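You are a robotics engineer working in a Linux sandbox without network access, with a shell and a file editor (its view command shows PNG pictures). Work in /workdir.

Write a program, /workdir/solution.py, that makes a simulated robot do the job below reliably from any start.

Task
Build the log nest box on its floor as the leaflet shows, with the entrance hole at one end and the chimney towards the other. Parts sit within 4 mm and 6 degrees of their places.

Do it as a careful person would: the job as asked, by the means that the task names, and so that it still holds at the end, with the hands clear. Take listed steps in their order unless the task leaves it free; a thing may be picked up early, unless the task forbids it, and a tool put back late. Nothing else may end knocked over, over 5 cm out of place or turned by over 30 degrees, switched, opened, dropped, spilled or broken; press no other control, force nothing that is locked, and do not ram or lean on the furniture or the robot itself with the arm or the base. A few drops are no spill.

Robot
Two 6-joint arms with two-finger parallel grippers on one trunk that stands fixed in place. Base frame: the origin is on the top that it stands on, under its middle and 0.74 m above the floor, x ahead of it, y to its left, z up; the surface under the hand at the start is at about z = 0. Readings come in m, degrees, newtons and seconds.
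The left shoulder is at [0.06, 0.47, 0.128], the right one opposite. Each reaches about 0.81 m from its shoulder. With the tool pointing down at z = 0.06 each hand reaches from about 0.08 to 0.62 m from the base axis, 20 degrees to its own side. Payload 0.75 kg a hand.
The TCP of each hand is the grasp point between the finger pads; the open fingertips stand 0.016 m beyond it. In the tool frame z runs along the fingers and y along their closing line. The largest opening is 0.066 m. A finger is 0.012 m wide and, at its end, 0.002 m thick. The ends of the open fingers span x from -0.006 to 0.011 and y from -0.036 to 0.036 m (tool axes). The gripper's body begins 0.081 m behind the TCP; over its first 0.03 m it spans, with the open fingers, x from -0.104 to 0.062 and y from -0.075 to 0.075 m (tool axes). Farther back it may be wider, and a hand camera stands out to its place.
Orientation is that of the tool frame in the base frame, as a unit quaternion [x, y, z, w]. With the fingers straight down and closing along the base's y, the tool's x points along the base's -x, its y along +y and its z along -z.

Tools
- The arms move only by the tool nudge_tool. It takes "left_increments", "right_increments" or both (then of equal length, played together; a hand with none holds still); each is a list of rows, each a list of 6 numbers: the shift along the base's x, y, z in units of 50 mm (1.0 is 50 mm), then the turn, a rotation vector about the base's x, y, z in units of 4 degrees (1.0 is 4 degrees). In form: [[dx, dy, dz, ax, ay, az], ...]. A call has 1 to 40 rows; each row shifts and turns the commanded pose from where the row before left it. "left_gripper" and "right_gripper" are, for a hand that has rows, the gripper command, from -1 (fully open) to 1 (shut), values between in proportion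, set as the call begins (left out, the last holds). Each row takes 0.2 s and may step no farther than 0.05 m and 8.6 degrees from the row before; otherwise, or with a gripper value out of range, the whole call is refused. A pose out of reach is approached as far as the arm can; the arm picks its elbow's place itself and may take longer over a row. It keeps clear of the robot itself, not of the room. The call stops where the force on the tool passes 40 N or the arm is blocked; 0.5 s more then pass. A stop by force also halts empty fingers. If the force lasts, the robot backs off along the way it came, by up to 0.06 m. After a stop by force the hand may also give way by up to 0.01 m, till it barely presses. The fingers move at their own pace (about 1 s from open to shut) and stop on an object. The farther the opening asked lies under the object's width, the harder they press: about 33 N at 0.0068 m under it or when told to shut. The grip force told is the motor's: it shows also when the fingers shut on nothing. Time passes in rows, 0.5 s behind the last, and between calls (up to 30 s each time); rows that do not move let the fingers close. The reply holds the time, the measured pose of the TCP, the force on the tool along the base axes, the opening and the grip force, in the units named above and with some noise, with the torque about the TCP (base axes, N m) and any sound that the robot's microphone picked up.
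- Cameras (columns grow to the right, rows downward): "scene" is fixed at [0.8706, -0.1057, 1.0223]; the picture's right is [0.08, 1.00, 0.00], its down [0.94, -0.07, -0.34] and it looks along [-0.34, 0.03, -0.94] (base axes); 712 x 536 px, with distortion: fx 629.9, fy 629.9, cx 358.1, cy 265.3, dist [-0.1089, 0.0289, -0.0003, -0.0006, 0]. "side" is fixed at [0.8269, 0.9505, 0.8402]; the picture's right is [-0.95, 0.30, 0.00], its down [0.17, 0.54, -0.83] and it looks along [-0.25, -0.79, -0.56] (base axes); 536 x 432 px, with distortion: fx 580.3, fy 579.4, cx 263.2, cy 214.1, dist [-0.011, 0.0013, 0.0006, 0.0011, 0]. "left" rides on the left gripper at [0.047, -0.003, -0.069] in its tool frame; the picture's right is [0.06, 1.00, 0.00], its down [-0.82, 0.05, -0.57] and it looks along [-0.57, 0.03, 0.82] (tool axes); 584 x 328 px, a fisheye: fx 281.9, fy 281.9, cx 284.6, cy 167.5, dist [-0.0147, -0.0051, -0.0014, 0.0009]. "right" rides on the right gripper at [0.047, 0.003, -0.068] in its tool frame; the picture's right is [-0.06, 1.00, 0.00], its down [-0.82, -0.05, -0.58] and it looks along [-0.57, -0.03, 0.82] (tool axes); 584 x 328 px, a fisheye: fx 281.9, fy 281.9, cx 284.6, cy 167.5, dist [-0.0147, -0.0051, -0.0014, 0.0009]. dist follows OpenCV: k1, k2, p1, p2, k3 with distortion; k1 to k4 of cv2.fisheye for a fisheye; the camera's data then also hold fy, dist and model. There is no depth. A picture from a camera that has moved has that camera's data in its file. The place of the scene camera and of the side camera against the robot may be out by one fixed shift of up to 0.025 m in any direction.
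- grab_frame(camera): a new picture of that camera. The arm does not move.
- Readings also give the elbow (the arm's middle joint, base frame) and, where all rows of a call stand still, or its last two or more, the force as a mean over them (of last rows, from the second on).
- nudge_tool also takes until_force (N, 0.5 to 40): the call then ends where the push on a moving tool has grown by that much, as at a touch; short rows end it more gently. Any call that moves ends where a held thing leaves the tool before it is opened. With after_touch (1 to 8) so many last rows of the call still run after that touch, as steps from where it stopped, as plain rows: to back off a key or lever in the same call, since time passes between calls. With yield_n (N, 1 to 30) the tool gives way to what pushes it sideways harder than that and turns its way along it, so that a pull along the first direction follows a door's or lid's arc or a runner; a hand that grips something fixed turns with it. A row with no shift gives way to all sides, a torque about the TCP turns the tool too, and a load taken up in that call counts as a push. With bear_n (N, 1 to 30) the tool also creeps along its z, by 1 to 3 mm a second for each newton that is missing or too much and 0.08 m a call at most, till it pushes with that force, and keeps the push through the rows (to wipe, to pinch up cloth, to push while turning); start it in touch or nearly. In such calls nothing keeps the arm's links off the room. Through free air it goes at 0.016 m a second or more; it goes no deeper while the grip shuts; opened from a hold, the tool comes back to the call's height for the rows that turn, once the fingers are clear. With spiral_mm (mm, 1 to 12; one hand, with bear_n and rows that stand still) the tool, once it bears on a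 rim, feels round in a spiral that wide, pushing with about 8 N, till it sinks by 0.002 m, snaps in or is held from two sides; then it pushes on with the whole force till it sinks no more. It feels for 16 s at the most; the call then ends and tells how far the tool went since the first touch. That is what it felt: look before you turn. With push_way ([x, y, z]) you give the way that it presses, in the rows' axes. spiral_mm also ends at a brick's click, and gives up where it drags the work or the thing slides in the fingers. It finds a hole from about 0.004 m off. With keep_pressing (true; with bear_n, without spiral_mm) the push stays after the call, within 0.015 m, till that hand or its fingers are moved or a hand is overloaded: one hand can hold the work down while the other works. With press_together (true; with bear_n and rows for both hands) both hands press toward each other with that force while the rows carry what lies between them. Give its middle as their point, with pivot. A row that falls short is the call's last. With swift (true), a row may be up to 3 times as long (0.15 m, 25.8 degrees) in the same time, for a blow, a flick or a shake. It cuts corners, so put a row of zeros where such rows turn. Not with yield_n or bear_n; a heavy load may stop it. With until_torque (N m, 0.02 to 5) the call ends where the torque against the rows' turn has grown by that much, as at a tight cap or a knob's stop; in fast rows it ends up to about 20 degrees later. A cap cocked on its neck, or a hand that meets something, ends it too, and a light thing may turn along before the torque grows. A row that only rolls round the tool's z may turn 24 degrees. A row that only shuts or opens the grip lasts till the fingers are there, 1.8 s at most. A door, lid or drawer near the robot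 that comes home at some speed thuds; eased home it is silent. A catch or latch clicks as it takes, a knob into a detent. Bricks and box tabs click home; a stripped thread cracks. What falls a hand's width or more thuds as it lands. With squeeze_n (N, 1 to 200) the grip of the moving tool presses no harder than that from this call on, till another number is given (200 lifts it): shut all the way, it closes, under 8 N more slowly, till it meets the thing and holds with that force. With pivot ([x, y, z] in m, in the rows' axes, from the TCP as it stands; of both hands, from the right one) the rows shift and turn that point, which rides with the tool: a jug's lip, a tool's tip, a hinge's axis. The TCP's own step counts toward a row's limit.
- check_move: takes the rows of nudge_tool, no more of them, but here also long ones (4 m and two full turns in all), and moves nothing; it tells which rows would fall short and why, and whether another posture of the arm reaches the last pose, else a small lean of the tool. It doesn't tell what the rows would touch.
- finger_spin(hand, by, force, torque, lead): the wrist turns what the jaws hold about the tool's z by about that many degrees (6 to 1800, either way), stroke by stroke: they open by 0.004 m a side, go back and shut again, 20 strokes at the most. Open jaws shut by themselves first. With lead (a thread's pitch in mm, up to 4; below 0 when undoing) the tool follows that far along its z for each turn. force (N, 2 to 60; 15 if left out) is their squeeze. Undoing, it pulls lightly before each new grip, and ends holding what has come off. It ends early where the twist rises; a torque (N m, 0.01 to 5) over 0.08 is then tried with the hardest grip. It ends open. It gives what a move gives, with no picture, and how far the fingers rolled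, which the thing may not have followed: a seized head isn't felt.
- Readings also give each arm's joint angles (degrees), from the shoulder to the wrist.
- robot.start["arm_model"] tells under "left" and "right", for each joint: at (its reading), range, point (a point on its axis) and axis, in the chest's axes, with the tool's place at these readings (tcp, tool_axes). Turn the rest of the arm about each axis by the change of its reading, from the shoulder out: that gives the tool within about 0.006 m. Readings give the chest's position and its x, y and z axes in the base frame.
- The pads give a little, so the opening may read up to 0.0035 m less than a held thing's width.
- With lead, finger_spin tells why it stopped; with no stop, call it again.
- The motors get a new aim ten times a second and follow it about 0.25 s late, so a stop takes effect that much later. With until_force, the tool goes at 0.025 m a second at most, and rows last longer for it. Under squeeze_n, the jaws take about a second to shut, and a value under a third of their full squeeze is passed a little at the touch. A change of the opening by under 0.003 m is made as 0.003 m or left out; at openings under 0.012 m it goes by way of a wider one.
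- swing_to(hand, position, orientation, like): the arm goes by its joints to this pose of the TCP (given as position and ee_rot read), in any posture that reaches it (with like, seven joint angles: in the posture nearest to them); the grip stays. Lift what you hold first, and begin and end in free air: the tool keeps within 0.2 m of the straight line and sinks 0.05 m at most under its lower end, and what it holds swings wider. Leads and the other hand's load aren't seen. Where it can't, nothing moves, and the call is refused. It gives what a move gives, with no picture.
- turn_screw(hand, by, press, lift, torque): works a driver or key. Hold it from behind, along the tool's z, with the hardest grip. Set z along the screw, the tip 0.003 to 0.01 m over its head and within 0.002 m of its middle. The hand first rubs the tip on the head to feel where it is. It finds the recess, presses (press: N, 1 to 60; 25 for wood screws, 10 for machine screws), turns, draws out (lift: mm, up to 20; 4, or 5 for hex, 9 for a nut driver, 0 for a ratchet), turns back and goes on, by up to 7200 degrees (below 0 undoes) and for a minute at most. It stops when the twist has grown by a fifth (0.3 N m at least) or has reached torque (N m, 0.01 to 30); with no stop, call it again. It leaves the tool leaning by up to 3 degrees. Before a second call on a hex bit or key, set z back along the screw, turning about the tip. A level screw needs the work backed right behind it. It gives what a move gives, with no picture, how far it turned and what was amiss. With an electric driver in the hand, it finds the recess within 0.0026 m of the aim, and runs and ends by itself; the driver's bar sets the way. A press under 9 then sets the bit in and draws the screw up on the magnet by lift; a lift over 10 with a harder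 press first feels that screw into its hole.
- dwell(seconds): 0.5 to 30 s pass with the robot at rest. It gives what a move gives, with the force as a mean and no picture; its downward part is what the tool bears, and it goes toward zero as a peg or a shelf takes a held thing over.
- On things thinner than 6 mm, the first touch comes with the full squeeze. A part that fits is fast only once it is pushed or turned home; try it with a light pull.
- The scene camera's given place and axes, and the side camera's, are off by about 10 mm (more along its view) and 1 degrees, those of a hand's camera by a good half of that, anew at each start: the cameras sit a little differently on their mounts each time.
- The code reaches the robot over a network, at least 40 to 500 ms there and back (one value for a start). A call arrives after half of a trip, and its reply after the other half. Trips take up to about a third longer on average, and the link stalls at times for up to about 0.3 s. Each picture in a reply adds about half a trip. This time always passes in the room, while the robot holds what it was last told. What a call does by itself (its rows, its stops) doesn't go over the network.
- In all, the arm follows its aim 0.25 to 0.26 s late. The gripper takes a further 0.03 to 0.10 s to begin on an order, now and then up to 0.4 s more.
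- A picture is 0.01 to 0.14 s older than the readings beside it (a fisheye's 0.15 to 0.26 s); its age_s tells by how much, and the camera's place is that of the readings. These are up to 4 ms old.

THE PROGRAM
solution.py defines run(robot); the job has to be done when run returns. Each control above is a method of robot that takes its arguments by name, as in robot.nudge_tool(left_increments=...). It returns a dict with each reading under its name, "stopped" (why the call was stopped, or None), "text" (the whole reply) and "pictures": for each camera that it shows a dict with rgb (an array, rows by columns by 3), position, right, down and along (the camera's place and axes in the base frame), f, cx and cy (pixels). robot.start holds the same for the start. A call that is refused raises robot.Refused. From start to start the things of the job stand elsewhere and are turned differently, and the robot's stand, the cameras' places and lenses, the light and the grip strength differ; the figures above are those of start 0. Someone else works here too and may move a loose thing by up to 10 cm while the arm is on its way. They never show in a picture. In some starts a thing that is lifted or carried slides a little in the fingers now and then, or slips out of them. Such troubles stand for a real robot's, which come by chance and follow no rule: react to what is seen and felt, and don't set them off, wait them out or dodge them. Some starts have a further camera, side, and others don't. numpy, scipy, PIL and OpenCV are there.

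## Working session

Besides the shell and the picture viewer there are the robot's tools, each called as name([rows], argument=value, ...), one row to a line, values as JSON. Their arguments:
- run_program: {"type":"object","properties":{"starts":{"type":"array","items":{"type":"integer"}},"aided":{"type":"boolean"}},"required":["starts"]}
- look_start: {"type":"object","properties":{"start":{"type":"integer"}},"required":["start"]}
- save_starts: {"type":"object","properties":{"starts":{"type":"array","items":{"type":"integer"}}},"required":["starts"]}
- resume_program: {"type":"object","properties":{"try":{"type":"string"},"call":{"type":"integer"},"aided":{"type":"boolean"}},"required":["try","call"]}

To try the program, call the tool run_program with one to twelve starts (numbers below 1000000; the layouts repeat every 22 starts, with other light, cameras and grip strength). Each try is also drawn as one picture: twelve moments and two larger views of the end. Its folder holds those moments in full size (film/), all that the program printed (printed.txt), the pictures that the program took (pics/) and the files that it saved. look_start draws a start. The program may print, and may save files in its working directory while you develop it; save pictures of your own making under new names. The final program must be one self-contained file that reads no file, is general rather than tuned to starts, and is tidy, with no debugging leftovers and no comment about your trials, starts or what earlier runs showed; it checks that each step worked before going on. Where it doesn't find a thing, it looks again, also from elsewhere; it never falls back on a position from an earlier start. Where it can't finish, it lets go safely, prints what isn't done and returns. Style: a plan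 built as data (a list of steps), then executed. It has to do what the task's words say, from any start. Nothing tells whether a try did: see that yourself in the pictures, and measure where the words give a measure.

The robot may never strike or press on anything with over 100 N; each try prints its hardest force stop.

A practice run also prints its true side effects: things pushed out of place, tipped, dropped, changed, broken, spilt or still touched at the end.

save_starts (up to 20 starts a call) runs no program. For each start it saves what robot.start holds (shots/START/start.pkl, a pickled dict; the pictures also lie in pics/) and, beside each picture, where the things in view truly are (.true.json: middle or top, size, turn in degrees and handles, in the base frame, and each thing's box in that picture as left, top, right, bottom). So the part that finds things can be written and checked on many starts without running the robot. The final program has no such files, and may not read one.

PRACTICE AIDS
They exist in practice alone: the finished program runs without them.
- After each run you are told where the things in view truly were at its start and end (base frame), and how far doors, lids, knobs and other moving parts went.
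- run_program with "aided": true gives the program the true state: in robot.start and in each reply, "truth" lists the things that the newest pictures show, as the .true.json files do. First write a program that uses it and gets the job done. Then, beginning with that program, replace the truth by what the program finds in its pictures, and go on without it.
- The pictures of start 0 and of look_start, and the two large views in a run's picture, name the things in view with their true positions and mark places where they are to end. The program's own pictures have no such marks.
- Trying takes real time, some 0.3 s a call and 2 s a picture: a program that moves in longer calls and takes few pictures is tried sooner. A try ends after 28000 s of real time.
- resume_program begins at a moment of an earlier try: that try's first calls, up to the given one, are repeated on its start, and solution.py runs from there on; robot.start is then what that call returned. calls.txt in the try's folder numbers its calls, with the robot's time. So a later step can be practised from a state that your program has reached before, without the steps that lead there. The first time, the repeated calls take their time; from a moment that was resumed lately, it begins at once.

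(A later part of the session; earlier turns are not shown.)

```bash
cd /workdir; cat src/e_arm.py
```

```text
# ---------------------------------------------------------------- an arm: where it truly is, and how to get it elsewhere

class Trouble(Exception):
    """Something did not go as meant."""


PINCH = np.array([2.9, 0, 10]) * MM
FULL_WIDTH = 66 * MM
SHOULDER, WRIST = np.eye(6, dtype=bool)[1], np.arange(6) > 2

# How much each way of missing a pose matters.
TAKING = np.repeat([1.0 * MM, 1.2 * DEG], 3)
SEATING = np.array([0.5 * MM, 0.5 * MM, 0.5 * MM, 1.0 * DEG, 1.0 * DEG, 0.4 * DEG])
RUBBING = SEATING * (1, 1, 1, 3, 3, 1)

# For each joint: how far it sags for each unit of weight on it, how far friction holds it back without and for each
# unit of weight, how all that drifts with the posture, and how it scatters from move to move.
SAG, PLAY, BINDING, DRIFT, SCATTER = np.array([
    (0, 0.15, 0.17, 0.86, 0.4, 0), (0.3, 0.05, 0.92, 0.07, 0.05, 0.28), (0, 0.1, -0.12, 0, 0, 0),
    (0.06, 0.1, 0.1, 0.05, 0.05, 0.06), (0.07, 0.13, 0.12, 0.17, 0.19, 0.18)]) * DEG

# What separates the true pose from the readings: the joints' zeros, their give under the arm's weight,
# the places of the base and of the tool, and a rest that holds only near the present posture.
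ZEROS, GIVE, BASE, TOOL, REST = (slice(n, n + 6) for n in range(0, 30, 6))
ERRORS = np.repeat([2.2 * DEG, 2.2 * DEG, 0.3 * DEG, 0.6 * DEG, 20 * MM, 0.7 * DEG, MM, 0.5 * DEG, 1.2 * MM, 0.3 * DEG], 3)


def tool_pose(x, y, z, yaw=0, lean=0):
    return shift(x, y, z) @ turn("z", yaw) @ turn("y", 180 - lean)


def weight(q):
    """What each joint bears of the arm's own weight."""
    (s, s3, s4), (c, c3, c4) = (f([q[1] + q[2], q[3], q[4]]) for f in (np.sin, np.cos))
    elbow = 3.7 * s + 0.8 * (s * c4 + c * c3 * s4)
    return np.array([0, 6 * np.sin(q[1]) + elbow, elbow, -0.8 * s * s3 * s4, 0.8 * (c * s4 + s * c3 * c4), 0])


class Arm:
    def __init__(self, robot, side):
        self.robot, self.side = robot, side
        start = robot.start
        model, chest = start["arm_model"][side], np.array(start["chest position"])
        points = np.vstack([np.array(model["point"])[[1, 3, 5]], model["tcp"]]) + chest
        self.shoulder, self.lengths = points[0], np.linalg.norm(np.diff(points, axis=0), axis=1)
        self.q = self.inverse_kinematics(pose(points[3], np.transpose(model["tool_axes"])))
        self.signs = np.sign((self.jacobian(self.q, chest)[3:].T * np.delete(model["axis"], 2, 0)).sum(1))
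        self.zeros = self.q - self.signs * np.delete(model["at"], 2) * DEG
        limits = np.sort(self.zeros + self.signs * np.delete(model["range"], 2, 0).T * DEG, axis=0)
        self.low, self.high = limits[0] + 3 * DEG, limits[1] - 3 * DEG
        self.low[[1, 2, 4]] = -25 * DEG, 17 * DEG, 12 * DEG
        self.width = start[f"{side}_width"]
        self.mount = self.read_mount = inverse(self.read_pose(start)) @ camera_pose(start["pictures"][side])
        self.error, self.doubt = np.zeros(len(ERRORS)), np.diag(ERRORS ** 2)
        # Each joint sags from its aim and stops short of it by its play. The aim itself is known only by reckoning.
        self.aim = self.inverse_kinematics(shift(z=8 * MM) @ levelled(self.read_pose(start)))
        self.drag = np.array([np.zeros(6), SAG, PLAY])
        self.drag_doubt = np.diag(np.concatenate([[2 * MM] * 3, [0.25 * DEG] * 3, DRIFT, 0.15 * SAG, DRIFT + 0.1 * PLAY]) ** 2)
        self.idle = np.zeros(6, bool)
        self.other = self.load = self.grip = self.thickness = None

    def read_pose(self, reading):
        return pose(reading[f"{self.side}_position"], Rotation.from_quat(reading[f"{self.side}_ee_rot"]).as_matrix())

    def frames(self, q):
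        frame, frames = pose(self.shoulder), []
        for axis, angle, length in zip("zyyzyz", q / DEG, (0, 0, self.lengths[0], self.lengths[1], 0, self.lengths[2])):
            frame = frame @ shift(z=length) @ turn(axis, angle)
            frames.append(frame)
        return frames

    def inverse_kinematics(self, T):
        upper, fore, tool = self.lengths
        wrist = T[:3, 3] - tool * T[:3, 2] - self.shoulder
        span = np.linalg.norm(wrist)
        if not 0.1 < span < upper + fore:
            return None
        waist, slope = np.arctan2(wrist[1], wrist[0]), np.arctan2(np.hypot(*wrist[:2]), wrist[2])
        first = slope - np.arccos((upper ** 2 + span ** 2 - fore ** 2) / (2 * upper * span))
        second = slope + np.arccos((fore ** 2 + span ** 2 - upper ** 2) / (2 * fore * span))
        M = turn("y", -second / DEG) @ turn("z", -waist / DEG) @ T
        return np.array([waist, first, second - first, np.arctan2(M[1, 2], M[0, 2]),
                         np.arccos(np.clip(M[2, 2], -1, 1)), np.arctan2(M[2, 1], -M[2, 0])])

    def jacobian(self, q, point):
        frames = self.frames(q)
        axes = np.array([frame[:3, k] for frame, k in zip(frames, (2, 1, 1, 2, 1, 2))])
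        return np.hstack([np.cross(axes, point - np.array(frames)[:, :3, 3]), axes]).T

    @staticmethod
    def bend(q, error):
        """How far the joints truly stand from their readings."""
        return error[ZEROS] + error[GIVE] * (weight(q) - (0, 6, 3, 0, 0, 0))

    def tool(self, q=None, error=None):
        """Where the tool truly is at these readings."""
        q, error = self.q if q is None else q, self.error if error is None else error
        chain = self.frames(q + self.bend(q, error))[-1]
        return moved(moved(np.eye(4), error[BASE]) @ chain @ moved(np.eye(4), error[TOOL]), error[REST])

    def joints_for(self, T):
        """The readings at which the tool truly has this pose, or None if it is out of reach."""
        base, tool = (inverse(moved(np.eye(4), self.error[part])) for part in (BASE, TOOL))
        true = self.inverse_kinematics(base @ moved(T, -self.error[REST]) @ tool)
        if true is None:
            return None
        return true - self.bend(true - self.bend(true, self.error), self.error)

    def posture(self, T):
        q = self.joints_for(T)
        if q is None:
            raise Trouble(f"the {self.side} arm cannot reach that far")
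        return q

    def overhang(self, q):
        """How far the wrist stands out from the waist's axis."""
        return self.lengths[:2] @ np.sin([q[1], q[1] + q[2]])

    def strain(self, q):
        """How awkward a posture is; infinite beyond the joints' limits."""
        if q is None or (q < self.low).any() or (q > self.high).any() or self.overhang(q) < 0.1:
            return np.inf
        spare = np.minimum(np.minimum(q - self.low, self.high - q) / DEG, 26)
        return 0.25 * ((30 / (spare + 4) - 1) ** 2).sum() + 0.05 * (q[3] ** 2 + q[5] ** 2)

    def body(self, q=None, width=None):
        """The fingers, the palm and the two links."""
        q = self.q if q is None else q
        base, frames = moved(np.eye(4), self.error[BASE]), self.frames(q + self.bend(q, self.error))
        links = [Thing("upper arm", base @ frames[1]), Thing("forearm", base @ frames[2])]
        return gripper(self.tool(q), self.width if width is None else width) + links

    def cargo(self, q=None):
        """The load in that posture, if there is one."""
        return [Thing(self.load.kind, self.tool(q) @ self.grip)] if self.load else []

    def raised(self, q, height):
        """The posture in which shoulder and wrist have lifted the fingertips straight up by that height."""
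        goal, step = shift(z=height) @ self.frames(q)[-1] @ pose(PINCH), np.zeros(6)
        for _ in range(2 * bool(height)):
            tip = self.frames(q + step)[-1] @ pose(PINCH)
            J = self.jacobian(q + step, tip[:3, 3]) * (SHOULDER | WRIST) / TAKING[:, None]
            step = np.linalg.solve(J.T @ J + 200 * np.eye(6), J.T @ (gap(goal, tip) / TAKING + J @ step))
        return np.clip(q + step, np.minimum(q, self.low), np.maximum(q, self.high))

    def lifted(self, q, level):
        """The posture in which the shoulder, and after it the elbow, have lifted the tool towards that level."""
        for joint, least in (1, -22 * DEG), (2, 30 * DEG):
            step = np.eye(6)[joint] * DEG
            while self.tool(q)[2, 3] < level and q[joint] > least and self.overhang(q - step) > 0.14:
                q = q - step
        return q

    def withdrawn(self, height):
        """The posture in which the open fingers have left what was between them."""
        back = self.joints_for(self.tool() @ shift(z=-height))
        return back if abs(self.tool()[2, 1]) > 0.3 and back is not None else self.raised(self.q, height)

    def has_lost_load(self):
        return self.load is not None and self.width < 0.6 * self.thickness

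    # -- learning from the hand's camera

    def camera(self):
        """The camera's expected pose, and how that depends on the errors."""
        T = self.tool() @ self.mount
        steps = np.eye(len(ERRORS)) * 1e-5
        return T, np.array([gap(self.tool(error=self.error + step) @ self.mount, T) for step in steps]).T / 1e-5

    def camera_doubt(self):
        H = self.camera()[1]
        return H @ self.doubt @ H.T

    def learn(self, seen, doubt_left):
        """Takes in where a fit has put the camera."""
        for _ in range(3):
            T, H = self.camera()
            before = H @ self.doubt @ H.T
            gain = self.doubt @ H.T @ np.linalg.inv(before)
            self.error = self.error + gain @ gap(seen, T)
        left = np.linalg.inv(np.linalg.inv(doubt_left + spread(0.2, 0.05)) + 1e-3 * np.linalg.inv(before))
        self.doubt = self.doubt - gain @ (before - left) @ gain.T

    def forget(self, share, upset=0):
        """Lets that share of what is known about the rest lapse, and allows for an upset of so many times its size."""
        keep = np.ones(len(ERRORS))
        keep[REST] = 1 - share
        self.error = self.error * keep
        self.doubt = self.doubt * np.outer(keep, keep) + np.diag((1 - keep ** 2) * ERRORS ** 2)
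        self.doubt[REST, REST] += np.diag((upset * ERRORS[REST]) ** 2)

    def note(self, T, q):
        """Takes in a new reading of the tool's pose together with the joint angles, which are rounded differently."""
        chain = self.frames(q)[-1]
        J = self.jacobian(q, chain[:3, 3]) * 0.05 * DEG
        q = q + 0.05 * DEG * J.T @ np.linalg.solve(J @ J.T + spread(0.1, 0.06), gap(T, chain))
        self.forget(1 - np.exp(-np.linalg.norm(q - self.q) / (60 * DEG) - 0.01))
        self.q = q
        if self.load:
            self.load.T = self.tool() @ self.grip

    # -- moving

    def read(self, reply):
        self.note(self.read_pose(reply), self.zeros + self.signs * np.delete(reply[f"{self.side}_joint angles"], 2) * DEG)
        self.width = reply[f"{self.side}_width"]

    def send(self, rows, **options):
        reply = self.robot.nudge_tool(**{f"{self.side}_increments": np.round(rows, 6).tolist()}, **options)
        self.read(reply)
        if reply["stopped"]:
            offset = self.other.aim - self.other.q
            self.other.read(reply)
            self.other.aim = self.other.q + offset
            self.break_off(f"was stopped: {reply['stopped']}")

    def break_off(self, why):
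        self.aim, self.idle = self.q, np.zeros(6, bool)
        self.drag_doubt[:6, :6] += spread(3, 0.5)
        raise Trouble(f"the {self.side} arm {why}")

    def rows_to(self, aim, pace):
        """Rows that take the joints to a new aim, easing in and out."""
        for count in itertools.count(2):
            speed = np.minimum(1, np.minimum(np.arange(count) + 0.6, count - 0.6 - np.arange(count)) / 2.5)
            path = [self.frames(self.aim + share * (aim - self.aim))[-1] for share in np.cumsum([0, *speed]) / speed.sum()]
            steps = np.array([gap(after, before) for before, after in zip(path, path[1:])])
            if (np.linalg.norm(steps.reshape(-1, 2, 3), axis=2) < pace * np.array([45 * MM, 8.2 * DEG])).all():
                self.aim = aim
                return list(steps / np.repeat([50 * MM, 4 * DEG], 3))

    def move(self, *goals, pace=1.0, touching=False, bearing=False, opening=None):
        """Takes the readings through these postures, allowing for sag and play. Idle joints rest in the middle of their play."""
        options = {} if opening is None else {f"{self.side}_gripper": 1 - 2 * opening / FULL_WIDTH}
        start, way, rows = self.q, np.zeros(6), []
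        for before, goal in zip((start,) + goals, goals):
            way = np.where(np.abs(goal - before) > 0.02 * DEG, np.sign(goal - before), way)
            way[SHOULDER & bearing] = 1
            sag, play = self.sag_and_play(goal)
            rows += self.rows_to(np.where(self.idle & (way == 0), self.aim, goal - sag + way * play), pace) + [np.zeros(6)]
        self.idle = way == 0
        for first in range(0, len(rows), 40):
            self.send(rows[first:first + 40], **options)
        if np.abs(self.q - goals[-1]).max() > 8 * DEG:
            self.break_off("did not get where it was sent")
        if not touching:
            self.learn_drag(goals[-1], way, min(1, np.linalg.norm(goals[-1] - start) / (40 * DEG)))

    def sag_and_play(self, q):
        return self.drag[0] + self.drag[1] * weight(q), np.maximum(0, self.drag[2] + BINDING * np.abs(weight(q)))

    def learn_drag(self, goal, way, change):
        """Corrects the aim, the sag and the play by how far the joints that moved or slipped have missed their goal."""
        self.drag_doubt[6:, 6:] += np.diag(np.outer([0.2 + change, 0, 0.1 + 0.4 * change], DRIFT).ravel() ** 2)
        miss = self.q - goal
        slip = 0.5 * np.sign(miss) * (way == 0) * ~WRIST * (np.abs(miss) > 0.15 * DEG)
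        moving = way + slip != 0
        T = self.frames(self.aim)[-1]
        from_pose = np.linalg.inv(self.jacobian(self.aim, T[:3, 3])) @ block_diag(np.eye(3), T[:3, :3])
        H = np.hstack([from_pose, np.eye(6), np.diag(weight(goal)), -np.diag(way + slip)])[moving]
        scatter = np.diag(((1 + 0.5 * change + 2 * np.abs(slip)) * SCATTER)[moving] ** 2)
        gain = self.drag_doubt @ H.T @ np.linalg.inv(H @ self.drag_doubt @ H.T + scatter)
        step = (gain @ np.clip(miss + slip * self.sag_and_play(goal)[1], -DEG, DEG)[moving]).reshape(4, 6)
        self.aim, self.drag = self.aim + from_pose @ step[0], self.drag + step[1:]
        self.drag_doubt = self.drag_doubt - gain @ H @ self.drag_doubt

    def set_opening(self, opening, **options):
        self.send([np.zeros(6)], **{f"{self.side}_gripper": 1 - 2 * opening / FULL_WIDTH}, **options)

    def fewest_moves(self, T, point, tolerance, choices=((0, 0), (1, 0), (0, 1), (1, 1))):
        """A posture near enough to a pose, at a point, that leaves the waist and the elbow as they stand if it can."""
        exact = self.posture(T)
        J = self.jacobian(exact + self.bend(exact, self.error), point - self.error[BASE][:3]) / tolerance[:, None]
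        scatter = (np.linalg.norm(J, axis=0) * SCATTER) ** 2
        options = []
        for waist, elbow in choices:
            free = np.array([waist, 1, elbow, 1, 1, 1], bool)
            off = (self.q - exact) * ~free
            off[free] = -np.linalg.lstsq(J[:, free], J @ off, rcond=None)[0]
            options.append((((J @ off) ** 2).sum() + scatter @ free, np.where(free, exact + off, self.q)))
        return min(options, key=lambda option: option[0])[1]

    def poise(self, T, point, tolerance, height):
        """Brings the tool to that height, from where shoulder and wrist can lower it to a pose. Tells how far it had to go."""
        start = self.tool()
        for _ in range(4):
            above = self.raised(self.fewest_moves(T, point, tolerance), height)
            if (np.abs(above - self.q) < np.array([0.01, 0.35, 0.01, 0.7, 0.7, 1]) * DEG).all():
                break
            self.move(np.where(SHOULDER & (np.abs(above - self.q) < 0.35 * DEG), self.q, above), pace=0.4)
        return distance(self.tool(), start)[0]

    def descend(self, T, point, tolerance, pace, bearing=False):
        """Trims the wrist, and then lowers the tool straight to a pose."""
        goal = self.fewest_moves(T, point, tolerance, [(0, 0)])
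        height = apply(self.tool() - self.tool(goal), PINCH)[2]
        trimmed = [] if bearing or height < 4 * MM else [self.raised(goal, height - MM)]
        self.move(*trimmed, goal, pace=pace, touching=True, bearing=bearing)
```

```bash
cd /workdir; cat src/f_bench.py
```

```text
# ---------------------------------------------------------------- the bench: what lies where, and free ways through it

STOCK = {"board": 1, "floor": 1, "roof": 1, "log": 12, "leaflet": 1, "plain gable": 1, "entrance gable": 1, "ridge pole": 1, "chimney": 1}
OTHER_GABLE = {"plain gable": "entrance gable", "entrance gable": "plain gable"}
TABLE = Thing("table", np.eye(4))
SURE = spread((1, 1, 0.3), (0.15, 0.15, 0.5))
SEATED, JUST_LET_GO, ROUGHLY = spread((0.45, 0.45, 0.2), (0.15, 0.15, 0.3)), spread(2, 2), spread(3, 3)


class Bench:
    def __init__(self, robot):
        self.robot = robot
        self.arms = left, right = Arm(robot, "left"), Arm(robot, "right")
        left.other, right.other = right, left
        self.things, self.built, self.missing = [], {}, dict(STOCK)
        self.covered, self.suspects, self.failures = set(), set(), []
        self.cameras = [camera for camera in ("scene", "side") if camera in robot.start["pictures"]]
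        self.evidence, self.hunted = {"gable": 0, "roof": 0}, False
        self.balance, self.fixed, self.overview, self.close_up = {}, {}, None, None

    def the(self, kind):
        return next((thing for thing in self.things if thing.kind == kind), None)

    def holder(self, thing):
        return next((arm for arm in self.arms if arm.load is thing), None)

    def besides(self, *these):
        return [thing for thing in self.things if thing not in these]

    def lying(self, *but):
        return [thing for thing in self.besides(*but) if not self.holder(thing)]

    def loose(self):
        return [thing for thing in self.lying(*self.built) if thing.kind not in FIXTURES]

    def nearest_first(self, point):
        return sorted(self.arms, key=lambda arm: np.linalg.norm(arm.shoulder - point))

    # -- pictures

    def grab(self, camera):
        return self.robot.grab_frame(camera=camera)["pictures"][camera]

    def fixed_view(self, camera):
        picture = self.grab(camera)
        if camera not in self.balance:
            self.balance[camera] = white_balance(picture["rgb"])
        view = View(picture, self.balance[camera])
        view.screens = [part for arm in self.arms for part in arm.body() + [Thing("base", pose(arm.shoulder))]]
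        if camera in self.fixed:
            view.T = self.fixed[camera]
        elif self.things:
            tie = Tie(view, view.T, spread(25, 1.2))
            search([view], self.things, view, tie.doubt, 20000)
            fit([view], self.things, [tie], (6, 4, 3, 2, 2))
            self.fixed[camera] = view.T
        return view

    def box_view(self):
        """The box from above, which shows best how its parts stand over one another."""
        view = self.fixed_view("scene")
        view.subjects, view.weight = [*self.built, *(arm.load for arm in self.arms if arm.load)], 2.5
        return view

    def hand_view(self, arm, picture, q):
        arm.note(camera_pose(picture) @ inverse(arm.read_mount), q)
        view = View(picture, self.balance[arm.side])
        view.T = arm.tool() @ arm.mount
        view.riding, view.screens = gripper(inverse(arm.mount), arm.width)[:2], arm.other.body()
        return view

    def look(self, *arms):
        """Takes a picture with each of these hands and fits all poses to them. Tells how well each thing is borne out."""
        views = {arm: self.hand_view(arm, self.grab(arm.side), arm.q) for arm in arms}
        at_the_box = self.built and any(np.linalg.norm((arm.tool() - self.the("floor").T)[:2, 3]) < 0.12 for arm in arms)
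        support = self.adjust(views, self.box_view() if at_the_box else None)
        if any(support[thing].poor and support[thing].expected > 30 for thing in self.loose() + [self.the("floor")]):
            self.glance()
        return support

    def tie(self, thing, views=(), slack=0):
        """A held thing is tied to its hand's camera, a built one to the part below it, and any other to where it lay."""
        arm, base = self.holder(thing), self.built.get(thing)
        if arm in views:
            tool = arm.tool()
            A = carried(thing.T[:3, 3] - apply(tool, PINCH))
            doubt = A @ spread((2, 0.4, 2), (2, 3, 0.8), tool[:3, :3]) @ A.T
            return Tie(thing, inverse(arm.mount) @ arm.grip, doubt * (1 + 8 * slack), views[arm])
        if base:
            return Tie(thing, inverse(base.T) @ thing.T, thing.doubt + slack * spread(4, 3), base)
        return Tie(thing, thing.T, (spread(3, 2) if arm else thing.doubt) + slack * spread((8, 8, 0), (0, 0, 5)))

    def adjust(self, views, from_above=None):
        pictures, before = list(views.values()), {thing: thing.T for thing in self.things}
        ties = {thing: self.tie(thing, views) for thing in self.things}
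        for upset in False, True:
            for thing, T in before.items():
                thing.T = T
            for arm, view in views.items():
                view.T = arm.tool() @ arm.mount
                ties[view] = Tie(view, view.T, arm.camera_doubt())
                if upset or np.trace(ties[view].doubt[3:, 3:]) > (1.5 * DEG) ** 2:
                    search([view], self.lying(), view, ties[view].doubt, 20000)
                    if arm.load:
                        arm.load.T = view.T @ ties[arm.load].offset
            support = fit(pictures, self.things, list(ties.values()), (9, 5, 3, 2, 2))
            if all(support[view].expected < 60 or support[view].share > 0.4 for view in pictures) or upset:
                break
            for arm in views:
                arm.forget(0, 4)
        if from_above and not any(support[thing].poor for thing in from_above.subjects if thing not in self.covered):
            fit(pictures + [from_above], self.things, [*ties.values(), Tie(from_above, from_above.T, spread(3, 0.2))], (4, 3, 2, 2))
        for thing in self.things:
            if support[thing].poor and thing not in self.covered:
                support[thing] = self.recapture(pictures, self.tie(thing, views, 1), 4000) or support[thing]
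        self.take_in(views, support, before)
        return support

    def recapture(self, pictures, tie, count):
        """Searches as far as its tie allows for a thing with all that is built on it. Gives its support if it is found."""
        group = [tie.item]
        for thing, base in self.built.items():
            group += [thing] * (base in group)
        before, ties = [thing.T for thing in group], [tie] + [self.tie(thing) for thing in group[1:]]
        search(pictures, self.things, tie.item, tie.doubt, count, group[1:])
        support = fit(pictures, self.things, ties, (6, 4, 2, 2), group)[tie.item]
        if support.good and support.share > 0.55 and support.found >= 20 and np.trace(support.doubt[:3, :3]) < (3 * MM) ** 2:
            return support
        for thing, T in zip(group, before):
            thing.T = T
        return None

    def take_in(self, views, support, before):
        """Keeps what a fit has borne out, and undoes the rest."""
        for arm, view in views.items():
            if not support[view].poor:
                arm.learn(view.T, support[view].doubt)
            if arm.load and support[arm.load].good:
                arm.grip = arm.mount @ inverse(view.T) @ arm.load.T
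        box_seen = any(support[thing].good for thing in self.built)
        for thing in self.things:
            arm, seated = self.holder(thing), self.built.get(thing)
            if arm:
                thing.T = arm.tool() @ arm.grip
            elif support[thing].good and seated:
                thing.doubt = SEATED
                self.suspects.discard(thing)
            elif support[thing].good:
                self.settle(thing, support[thing].doubt)
            elif not (box_seen and thing in self.built):
                thing.T = before[thing]
            if seated and support[thing].poor and support[thing].expected > 40:
                self.suspects.add(thing)
            if support[thing].good and not (arm and thing.kind == "roof"):
                self.tell_apart(thing, list(views.values()))
        self.close_up = next(iter(views.values()))

    def tell_apart(self, thing, views):
        """Gathers evidence on which gable has the entrance, or at which end of the roof its peg stands."""
        matter = thing.kind.split()[-1]
        if self.evidence.get(matter, np.inf) < 2.5:
            rival = replace(thing, T=thing.T @ turn("z", 180)) if matter == "roof" else replace(thing, kind=OTHER_GABLE[thing.kind])
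            evidence = self.evidence[matter] + preference(views, self.besides(thing), thing, rival)
            self.evidence[matter] = abs(evidence)
            if evidence < 0:
                thing.T = rival.T
            if evidence < 0 and matter == "gable":
                self.missing.update({kind: self.missing[other] for kind, other in OTHER_GABLE.items()})
                for gable in self.things:
                    gable.kind = OTHER_GABLE.get(gable.kind, gable.kind)

    def settle(self, thing, doubt):
        """Takes a thing that lies level to rest exactly so."""
        resting = Thing(thing.kind, levelled(thing.T))
        level = lay(resting, self.the("board"))
        metres, degrees = distance(resting.T, thing.T)
        if level and metres < 2 * MM and degrees < 2.5:
            thing.T, thing.doubt = resting.T, SURE + doubt * np.outer(*[(1, 1, 0, 0, 0, 1)] * 2)
        else:
            thing.doubt = spread(1, 0.7) + doubt

    # -- finding what is missing

    def unbuild(self, thing):
        below = self.built.pop(thing, None)
        self.built = {other: below if base is thing else base for other, base in self.built.items()}

    def lose(self, thing):
        self.things.remove(thing)
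        self.unbuild(thing)
        self.missing[thing.kind] += 1
        self.hunted = False

    def place_anew(self, thing, found):
        thing.T, thing.doubt = found.T, found.doubt
        if thing.kind == "roof":
            self.evidence["roof"] = 0

    def seek(self, view, kinds=STOCK, any_way_up=True):
        for kind in kinds:
            for found in find(view, self.things, kind, self.missing[kind], self.the("board"), any_way_up) if self.missing[kind] else []:
                self.things.append(found)
                self.place_anew(found, found)
                self.missing[kind] -= 1

    def glance(self, camera="scene"):
        """Checks with a fixed camera that the things still lie where they did, and looks for those that don't."""
        view = self.overview = self.fixed_view(camera)
        before = {thing: thing.T for thing in self.things}
        support = fit([view], self.things, [Tie(view, view.T, spread(3, 0.2))] + [Tie(t, t.T, spread(1.5, 1)) for t in before], (3, 2))
        self.fixed[camera] = view.T
        for thing, T in before.items():
            thing.T = T
        floor = self.the("floor")
        if support[floor].poor and self.recapture([view], Tie(floor, floor.T, spread((45, 45, 0.01), (0.01, 0.01, 12))), 30000):
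            floor.doubt = spread((10, 10, 0.3), (0.15, 0.15, 5))
        suspects = [thing for thing in self.loose() if support[thing].poor]
        while suspects:
            known, thing = self.besides(*suspects), suspects.pop()
            thing.doubt = thing.doubt + ROUGHLY
            for found in find(view, known, thing.kind, 1, self.the("board"), least=0.45):
                self.place_anew(thing, found)
        self.seek(view)

    def peer(self, point, distance=0.24):
        """Looks at a point from above with the nearest free hand that can."""
        for arm in self.nearest_first(point):
            postures = [] if arm.load else list(self.viewpoints(arm, point, (distance, distance + 0.08), (45, 60, 75), 50 * MM))
            if postures:
                self.travel(arm, min(postures, key=lambda q: arm.strain(q) + 2 * (arm.tool(q) @ arm.mount)[2, 2]), FULL_WIDTH)
                return self.look(arm)
        return None

    def examine(self, thing):
        """Settles from the latest pictures how a thing lies, be it flat or aslant. Tells whether it is there at all."""
        views, known = [self.overview, self.close_up], self.besides(thing)
        flat = [replace(thing, T=levelled(thing.T) @ roll) for roll in ROLLS.get(thing.kind, [UPRIGHT])]
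        tried = [(refine(views[1:], known, variant, self.the("board")), variant) for variant in flat]
        if max(share for share, _ in tried) < 0.8:
            tried += fallen(views, known, thing.kind, self.the("board"), thing.middle, 0.1)
        for found in likeliest(views[1:], known, tried):
            thing.T = min((found.T @ twin for twin in HALF_TURNS), key=lambda T: distance(T, thing.T)[1])
            self.settle(thing, spread(1, 1))
            return True
        return False

    def inspect(self):
        """Takes a close look at each top part that seems to have left the box, and each thing that is only roughly placed."""
        hidden = self.covered if self.the("roof") else self.suspects
        for thing in [thing for thing in self.built if thing in self.suspects - hidden]:
            if all(self.peer(thing.middle, distance) and thing in self.suspects for distance in (0.2, 0.3)):
                self.lose(thing)
        self.suspects.clear()
        for thing in self.loose() + [self.the("floor")]:
            if thing.doubt[0, 0] > 0.7 * ROUGHLY[0, 0]:
                if self.peer(thing.middle) and thing.kind != "floor" and not self.examine(thing):
                    self.lose(thing)
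                thing.doubt = np.minimum(thing.doubt, 0.6 * ROUGHLY)

    def hunt(self):
        """Looks for what is missing with the fixed cameras, and then with the hands' from all over the table."""
        for arm in self.arms:
            self.park(arm)
        for camera in self.cameras:
            if any(self.missing.values()):
                self.glance(camera)
                self.inspect()
        for x, y in itertools.product((0, 0.2, -0.2), (0, 0.3, -0.3, 0.55, -0.55)):
            if any(self.missing.values()) and self.peer(apply(self.the("board").T, np.array([x, y, 0])), 0.3):
                self.seek(self.close_up)
                self.inspect()
        self.hunted = True

    def first_sight(self, camera):
        """Finds the things with a fixed camera, whose height and tilt are fitted to their known sizes."""
        view = self.overview = self.fixed_view(camera)
        self.seek(view, ("board", "floor", "roof", "log"), False)
        if self.things:
            fit([view], self.things, [Tie(view, view.T, spread(20, 1.2))] + [Tie(t, t.T, t.doubt) for t in self.things], (6, 4, 3, 2, 2))
        self.fixed[camera] = view.T
        self.seek(view, ("leaflet", "log", "ridge pole", "chimney"), False)
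        self.seek(view)
        for thing in self.things:
            thing.doubt = np.minimum(thing.doubt, ROUGHLY)

    def calibrate(self, arm):
        """Looks over the arm's side of the board from several postures, to learn where its camera and tool truly are."""
        board, floor = self.the("board"), self.the("floor")
        end = min((apply(board.T, np.array([0, y, BOARD_TOP])) for y in (-0.33, 0.33)), key=lambda p: np.linalg.norm(p - arm.shoulder))
        shots, postures = [], []
        for share, opening in (0.35, 66), (0, 40), (0.4, 24), (0.8, 66), (1, 44):
            free = self.viewpoints(arm, floor.middle + share * (end - floor.middle), (0.3, 0.38), (45, 60, 75), 70 * MM)
            if postures:
                free = sorted(free, key=lambda q: arm.strain(q) - min(np.minimum(np.abs(q - old), 0.8).sum() for old in postures))
            else:
                free = sorted(free, key=lambda q: arm.strain(q) + 3 * (arm.tool(q) @ arm.mount)[2, 2])
            for q in free[:1]:
                self.travel(arm, q, opening * MM)
                shots.append((self.grab(arm.side), arm.width))
                postures.append(arm.q)
        balances = [white_balance(picture["rgb"]) for picture, _ in shots]
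        self.balance[arm.side] = np.median(balances, axis=0)
        mounts = [inverse(arm.frames(q)[-1]) @ camera_pose(picture) for (picture, _), q in zip(shots, postures)]
        arm.read_mount = moved(mounts[0], np.mean([gap(mount, mounts[0]) for mount in mounts], axis=0))
        arm.mount = find_mount([(View(picture, self.balance[arm.side]), width) for picture, width in shots], arm.read_mount)
        for (picture, arm.width), q in zip(shots, postures):
            self.adjust({arm: self.hand_view(arm, picture, q)})

    # -- free postures and ways

    def room(self, arm, q, opening=None, most=40 * MM):
        """How much room the arm and its load have in that posture: from the things, and from the other arm, which is given more."""
        body, load = arm.body(q, opening), arm.cargo(q)
        from_things = min(clearance(body[:3] + load, self.lying() + [TABLE], most), 3 * clearance(body[3:], self.lying(), most / 3))
        from_arm = clearance(body + load, arm.other.body() + arm.other.cargo(), most + 10 * MM)
        return np.array([from_things, max(from_arm - 10 * MM, from_arm / 2)])

    def headroom(self, T, opening):
        """How far the fingers stay above the board and the table, up to a few millimetres."""
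        return clearance(gripper(T, opening)[:2], [self.the("board"), TABLE], 3 * MM)

    def viewpoints(self, arm, point, distances, elevations, room):
        """Free postures in which the hand's camera sees a point beside the fingertips."""
        away = point - arm.shoulder
        for azimuth, elevation, far, flip in itertools.product((-70, -35, 0, 35, 70), elevations, distances, (0, 180)):
            sight = tool_pose(*point, np.arctan2(away[1], away[0]) / DEG + azimuth, 90 - elevation) @ shift(z=-far) @ turn("z", flip)
            q = arm.joints_for(sight @ turn("y", 18) @ pose(-arm.mount[:3, 3]))
            if arm.strain(q) < 1.5 and self.room(arm, q, FULL_WIDTH, room).min() > room - MM:
                yield q

    def way(self, arm, goal, opening):
        """Postures that lead to the goal: up by the shoulder, across and down, if need be after backing out along the fingers."""
        opening, usual = max(opening or 0, arm.width), np.array([6, 9]) * MM

        def clear(a, b, need):
            count = 2 + int(np.abs(b - a) @ (0.6, 0.6, 0.4, 0.2, 0.2, 0.12) / (20 * MM))
            return all((self.room(arm, q, opening, np.max(need) + MM) >= need).all() for q in np.linspace(a, b, count))

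        def exits(q):
            room, back = self.room(arm, q, opening, 12 * MM), arm.joints_for(arm.tool(q) @ shift(z=-80 * MM))
            need = np.where(room > 0, usual * room / (12 * MM), -1)
            return [(q, need)] + ([(back, usual)] if arm.strain(back) < np.inf and clear(q, back, need) else [])

        if self.room(arm, goal, opening).min() <= 0:
            return None
        for margin, *ends in itertools.product((20 * MM, 12 * MM), exits(arm.q), exits(goal)):
            for level in 0, 0.08, 0.11, 0.14, 0.18, 0.22, 0.27, 0.33, 0.40, 0.47:
                tops = [arm.lifted(q, level) for q, _ in ends]
                if clear(*tops, margin) and all(clear(q, top, need) for (q, need), top in zip(ends, tops)):
                    way = [arm.q, ends[0][0], *tops, ends[1][0], goal]
                    return [q for last, q in zip(way, way[1:]) if q is not last]
        return None

    def travel(self, arm, goal, opening=None, make_room=True):
        make_room = make_room and not arm.other.load
        way = None if make_room and self.apart(arm, goal) < 35 * MM else self.way(arm, goal, opening)
        if way is None and make_room:
            self.park(arm.other, False)
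            way = self.way(arm, goal, opening)
        if way is None and not np.array_equal(goal, self.parked(arm)):
            self.park(arm, False)
            way = self.way(arm, goal, opening)
        if way is None:
            raise Trouble(f"the {arm.side} arm finds no free way")
        arm.move(*way, opening=opening)

    @staticmethod
    def apart(arm, q):
        """How near the arm and its load come to the other arm and its load in that posture, or a little below it."""
        others = arm.other.body() + arm.other.cargo()
        return min(clearance(arm.body(posture) + arm.cargo(posture), others) for posture in (q, arm.raised(q, -50 * MM)))

    @staticmethod
    def parked(arm):
        outward = np.sign(arm.shoulder[1]) * 40
        return arm.inverse_kinematics(shift(*arm.shoulder[:2]) @ turn("z", outward) @ tool_pose(0.31, 0, 0.28, lean=10))

    def park(self, arm, make_room=True):
        if np.abs(arm.q - self.parked(arm)).max() > 3 * DEG:
            self.travel(arm, self.parked(arm), make_room=make_room)

    def survey(self):
        for arm in self.arms:
            arm.move(arm.raised(arm.q, 80 * MM), self.parked(arm), opening=FULL_WIDTH)
        for camera in self.cameras:
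            if not (self.the("board") and self.the("floor")):
                self.first_sight(camera)
        if not (self.the("board") and self.the("floor")):
            raise Trouble("the board with the floor on it is not to be seen")
        for arm in self.arms:
            self.calibrate(arm)
            self.park(arm)
```

```bash
cd /workdir; cat src/g_routes.py
```

```text
# ---------------------------------------------------------------- choosing grasps and routes

@dataclass(eq=False)
class Grasp:
    """The tool's pose in the frame of the thing that it holds, before and after the pads have squared that thing."""
    T: np.ndarray
    squared: np.ndarray
    thickness: float
    cost: float


LENS = np.array([(47, 0, -69)]) * MM
LEANS, CROSSES, SIDES = range(-60, 61, 10), (0, -12, 12, -24, 24, -32, 32), (turn("x", 90), turn("x", -90))


def grasps(kind, spots, thickness, crosses=(0,), leans=LEANS, frames=(UPRIGHT,)):
    """Grasps at these spots (mm along, mm up) that lean along the thing or across it, and leave the camera its view."""
    made, off_centre = [], 10 if kind == "roof" else 30
    for frame, (along, up), about, lean, cross in itertools.product(frames, spots, (0, 180), leans, crosses):
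        spot = frame @ shift(along * MM, 0, max(up, abs(cross) / 6) * MM) @ turn("z", about)
        T, squared = (spot @ turn("x", tilt) @ turn("y", 180 - lean) @ pose(-PINCH) for tilt in (cross, 0))
        sight = SHAPES[kind].clearance(apply(squared, LENS), 35 * MM) / MM
        if sight > 18:
            made.append(Grasp(T, squared if cross else T, thickness * MM, (along / off_centre) ** 2 + abs(cross) / 6 + (35 - sight) / 10))
    return made


def bar_grasps(kind, alongs, up, thickness):
    return (grasps(kind, [(along, up) for along in alongs], thickness, CROSSES)
            + grasps(kind, [(along, 0) for along in alongs], thickness, frames=SIDES))


def gable_grasps(kind):
    """By its faces, or between its foot and its slot if it lies flat."""
    flat = [shift(z=29.8 * MM) @ side for side in SIDES]
    return (grasps(kind, [(0, 53), (-24, 50), (24, 50), (-46, 34), (46, 34)], 22, CROSSES)
            + grasps(kind, [(0, 8.5)], 59.5, (0,), (-10, 0, 10), flat) + grasps(kind, [(0, 4)], 59.5, (-12, 12), (-10, 0, 10), flat))


GRASPS = {
    "log": bar_grasps("log", (0, -16, 16, -32, 32), 1.5, 22),
    "plain gable": gable_grasps("plain gable"),
    "entrance gable": gable_grasps("entrance gable"),
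    "ridge pole": bar_grasps("ridge pole", (0, -12, 12, -24, 24, -36, 36), 2.5, 16),
    "roof": grasps("roof", [(along, 82) for along in (0, -13, 13, -24, 24)], 28),
    "chimney": grasps("chimney", [(0, 0)], 25.5, leans=range(-180, 180, 10), frames=(UPRIGHT, turn("z", 90))),
}
APPROACH = 0, 15 * MM, 40 * MM


def sideways(T):
    """Whether the fingers close along the z of the frame in which the tool has this pose."""
    return abs(T[2, 1]) > 0.6


def wrist_of(T):
    return apply(T, np.array([0, 0, -0.1]))


def cheapest(options, surcharge, most=7.0, patience=150):
    """The least costly of (cost, choice) pairs, once a surcharge that is slow to work out is added."""
    best = None
    for cost, choice in sorted(options, key=lambda option: option[0])[:patience]:
        if cost >= most:
            break
        total = cost + surcharge(choice)
        if total < most:
            most, best = total, choice
    return best


class Router:
    """Works out, for one thing and the places where it may go, how the hands can get it there."""

    def __init__(self, bench, thing, places=(), without=None):
        self.bench, self.thing, self.places = bench, thing, places
        self.around = bench.lying(thing, without)
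        self.grasps = GRASPS[thing.kind]
        self.known = {}

    @staticmethod
    def strain(arm, at, T, most_tilt=66):
        """The cost of the arm's posture when it holds the thing at that pose."""
        tool = at @ T
        tilt = np.arccos(np.clip(-tool[2, 2], -1, 1)) / DEG
        if tilt > most_tilt or sideways(tool) and most_tilt < 90:
            return np.inf
        return arm.strain(arm.joints_for(tool)) + 0.5 * (tilt / 55) ** 2

    def squeeze(self, arm, at, T, opening, ample=7 * MM):
        """The surcharge for how tightly the arm passes other things on its way down to the thing at that pose."""
        key = arm, at.tobytes(), T.tobytes(), opening
            things, board = self.around + [Thing(self.thing.kind, at)], self.bench.the("board")
            q, room = arm.posture(at @ T), 1.0
            for height in APPROACH:
                if room < 0.22:
                    break
                body = arm.body(arm.raised(q, height), opening)
                room = min(room, clearance(body[:2], [other for other in self.around if other is not board], ample) / ample,
                           clearance(body[2:], things + [TABLE], 15 * MM) / (15 * MM))
            self.known[key] = np.inf if room < 0.22 else (1 / room - 1) ** 2 + (1 - room)

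    def opening(self, arm, grasp):
        """The surcharge for taking the thing as it lies, and how wide to open for that."""
        options = [(min(grasp.thickness + spare * MM, FULL_WIDTH), cost) for spare, cost in ((24, 0), (17, 0.2), (11, 0.7))]
        return min(((cost + self.squeeze(arm, self.thing.T, grasp.T, opening), opening) for opening, cost in options
                    if self.bench.headroom(self.thing.T @ grasp.T, opening) > 0.8 * MM), default=(np.inf, None))

    def reach(self, arm, T):
        return min(self.strain(arm, place, T) for place in self.places)

    def ends(self, arm, T, thickness):
        """The surcharge for setting the thing in its place with that grasp, and the place."""
        options = [(self.strain(arm, place, T), place) for place in self.places]
        ample = (16 if self.thing.kind == "ridge pole" else 7) * MM
        options = [(cost + self.squeeze(arm, place, T, thickness + 10 * MM, ample), place) for cost, place in options if cost < np.inf]
        return min(options, key=lambda option: option[0], default=(np.inf, None))

    def caution(self, arm, grasp):
        """The surcharge for a grasp that is like one with which the arm has failed to take the thing."""
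        failed = [twins(thing.kind, np.eye(4)) @ other.T for thing, hand, other in self.bench.failures if thing is self.thing and hand is arm]
        return sum(1.5 * np.exp(-(min(distance(grasp.T, T)[1] for T in alike) / 20) ** 2) for alike in failed)

    def takes(self):
        """The arms and grasps that reach the thing as it lies, with their costs; none if something lies on it."""
        if "takes" not in self.known:
            pinned = clearance([Thing(self.thing.kind, shift(z=rise * MM) @ self.thing.T) for rise in (8, 20, 40)],
                               [other for other in self.bench.loose() if other in self.around], MM) < -3 * MM
            options = [(grasp.cost + self.strain(arm, self.thing.T, grasp.T) + self.caution(arm, grasp), (arm, grasp))
                       for arm in self.bench.arms for grasp in self.grasps if not pinned]
            self.known["takes"] = [option for option in options if option[0] < np.inf]
        return self.known["takes"]

    def receivers(self, arm, at_worst=np.inf):
        """The grasps from above, with the cost of reaching the place with them."""
        if (arm, at_worst) not in self.known:
            options = [(grasp.cost + min(at_worst, self.reach(arm, grasp.T)), grasp)
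                       for grasp in self.grasps if grasp.T is grasp.squared and not sideways(grasp.T)]
            self.known[arm, at_worst] = [option for option in options if option[0] < np.inf]
        return self.known[arm, at_worst]

    def place_is_open(self):
        options = [(cost, (arm, grasp)) for arm in self.bench.arms for cost, grasp in self.receivers(arm)]
        return cheapest(options, lambda choice: self.ends(choice[0], choice[1].T, choice[1].thickness)[0], 10) is not None

    def direct(self):
        """An arm and a grasp that serve both to take the thing and to set it in its place."""
        def surcharge(choice):
            arm, grasp = choice
            cost = self.opening(arm, grasp)[0]
            return cost if cost == np.inf else cost + self.ends(arm, grasp.squared, grasp.thickness)[0] - self.reach(arm, grasp.squared)

        return cheapest([(cost + self.reach(arm, grasp.squared), (arm, grasp)) for cost, (arm, grasp) in self.takes()], surcharge, 6.5)

    def apart(self, T, thickness, grasp):
        """The surcharge for how near two hands come that hold the thing at once."""
        key = T.tobytes(), grasp
            gone = T @ shift(z=-30 * MM) if sideways(T) else shift(z=30 * MM) @ T
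            room = min(clearance(gripper(giving, min(thickness + 20 * MM, FULL_WIDTH)), gripper(taking, grasp.thickness + 24 * MM), 25 * MM)
                       for giving, taking in [(gone, grasp.T)] + [(T, shift(z=rise * MM) @ grasp.T) for rise in (0, 28, 55)])
            self.known[key] = np.inf if room < 7 * MM else 0.6 * (25 * MM / room - 1) ** 2

    def taker(self, giver, T, thickness, most):
        """The cost and the grasp with which the other arm can take the thing over, to set it in its place or just upright."""
        arm, at_worst = giver.other, 3 if sideways(T) else np.inf

        def surcharge(grasp):
            cost = self.apart(T, thickness, grasp)
            if cost == np.inf:
                return cost
            return cost + min(at_worst, self.ends(arm, grasp.T, grasp.thickness)[0]) - min(at_worst, self.reach(arm, grasp.T))

        facing = {grasp: cost + self.caution(arm, grasp) for cost, grasp in self.receivers(arm, at_worst)
                  if np.linalg.norm(wrist_of(grasp.T) - wrist_of(T)) > 0.11}
        grasp = cheapest(zip(facing.values(), facing), surcharge, most, 40)
        return (np.inf, None) if grasp is None else (facing[grasp] + surcharge(grasp), grasp)

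    def relay(self):
        """An arm and a grasp with which to take the thing so that the other arm can take it over."""
        def surcharge(choice):
            arm, grasp = choice
            cost = self.opening(arm, grasp)[0]
            return cost if cost == np.inf else cost + self.taker(arm, grasp.squared, grasp.thickness, 7)[0]

        options = [(cost, (arm, grasp)) for cost, (arm, grasp) in self.takes()
                   if sideways(grasp.T) or abs(wrist_of(grasp.T)[0]) > 55 * MM and self.receivers(arm.other)]
        return cheapest(options, surcharge, 12, 40)

    def any_grasp(self):
        return cheapest(self.takes(), lambda choice: self.opening(*choice)[0], 12, 400)

    def meeting(self, giver, grasp):
        """Where in the air the giver should hold the thing for the other arm."""
        taker, held = giver.other, inverse(giver.grip)
        between = shift(*-(apply(held, PINCH) + apply(grasp.T, PINCH)) / 2)
        options = []
        for x, y, z, yaw in itertools.product((0.33, 0.37, 0.41, 0.45), (-0.06, 0, 0.06), (0.2, 0.25, 0.29, 0.33), range(0, 360, 15)):
            at = shift(x, y, z) @ turn("z", yaw) @ between
            cost = self.strain(giver, at, held, 110)
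            options.append((cost + self.strain(taker, at, grasp.T) if cost < np.inf else cost, at))

        def surcharge(at):
            giving, taking = giver.body(giver.joints_for(at @ held)), taker.body(taker.joints_for(at @ grasp.T))
            room = min(clearance(giving + taking + [Thing(self.thing.kind, at)], self.around, 50 * MM),
                       clearance(giving[3:], taking, 50 * MM), clearance(giving, taking[3:], 50 * MM))
            return np.inf if room < 24 * MM else 2 * (1 - room / (50 * MM))

        return cheapest(options, surcharge, 10)

    def spot(self, arm, away_from=None):
        """A free spot on or beside the board where the arm can put the thing down, well within reach and with room all round."""
        board, held = self.bench.the("board"), inverse(arm.grip)
        rest = levelled(turn("z", -heading(self.thing.T)) @ pose(rotation=self.thing.T[:3, :3]))
        others = [other for other in self.around if other is not board]
        next_grasps = [(cost, hand, grasp) for hand in self.bench.arms if self.places
                       for cost, grasp in sorted(self.receivers(hand), key=lambda option: option[0])[:8]]
        options = []
        for x, y, yaw in itertools.product(np.linspace(-0.14, 0.14, 8), np.linspace(-0.56, 0.56, 33), range(0, 360, 30)):
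            thing = Thing(self.thing.kind, board.T @ shift(x, y) @ turn("z", yaw) @ rest)
            reach = np.linalg.norm(thing.T[:3, 3] - arm.shoulder)
            if reach < 0.65 and lay(thing, board) and apply(thing.T, thing.shape.corners)[:, 0].max() < board.T[0, 3] + 0.17:
                near = 0 if away_from is None else 40 * max(0, 0.2 - np.linalg.norm(thing.middle - away_from))
                options.append((self.strain(arm, thing.T, held) + 8 * abs(reach - 0.45) + near + (abs(y) > board.shape.high[1]), thing))

        def surcharge(thing):
            room = clearance([thing], others, 60 * MM)
            if room < 10 * MM:
                return np.inf
            onward = min([self.strain(hand, thing.T, grasp.T) + cost for cost, hand, grasp in next_grasps] + [3])
            tight = min(9, self.squeeze(arm, thing.T, held, arm.thickness + 10 * MM))
            return 5 * (1 - room / (60 * MM)) + tight + onward * bool(next_grasps)

        thing = cheapest(options, surcharge, 19, len(options))
        return thing and thing.T
```

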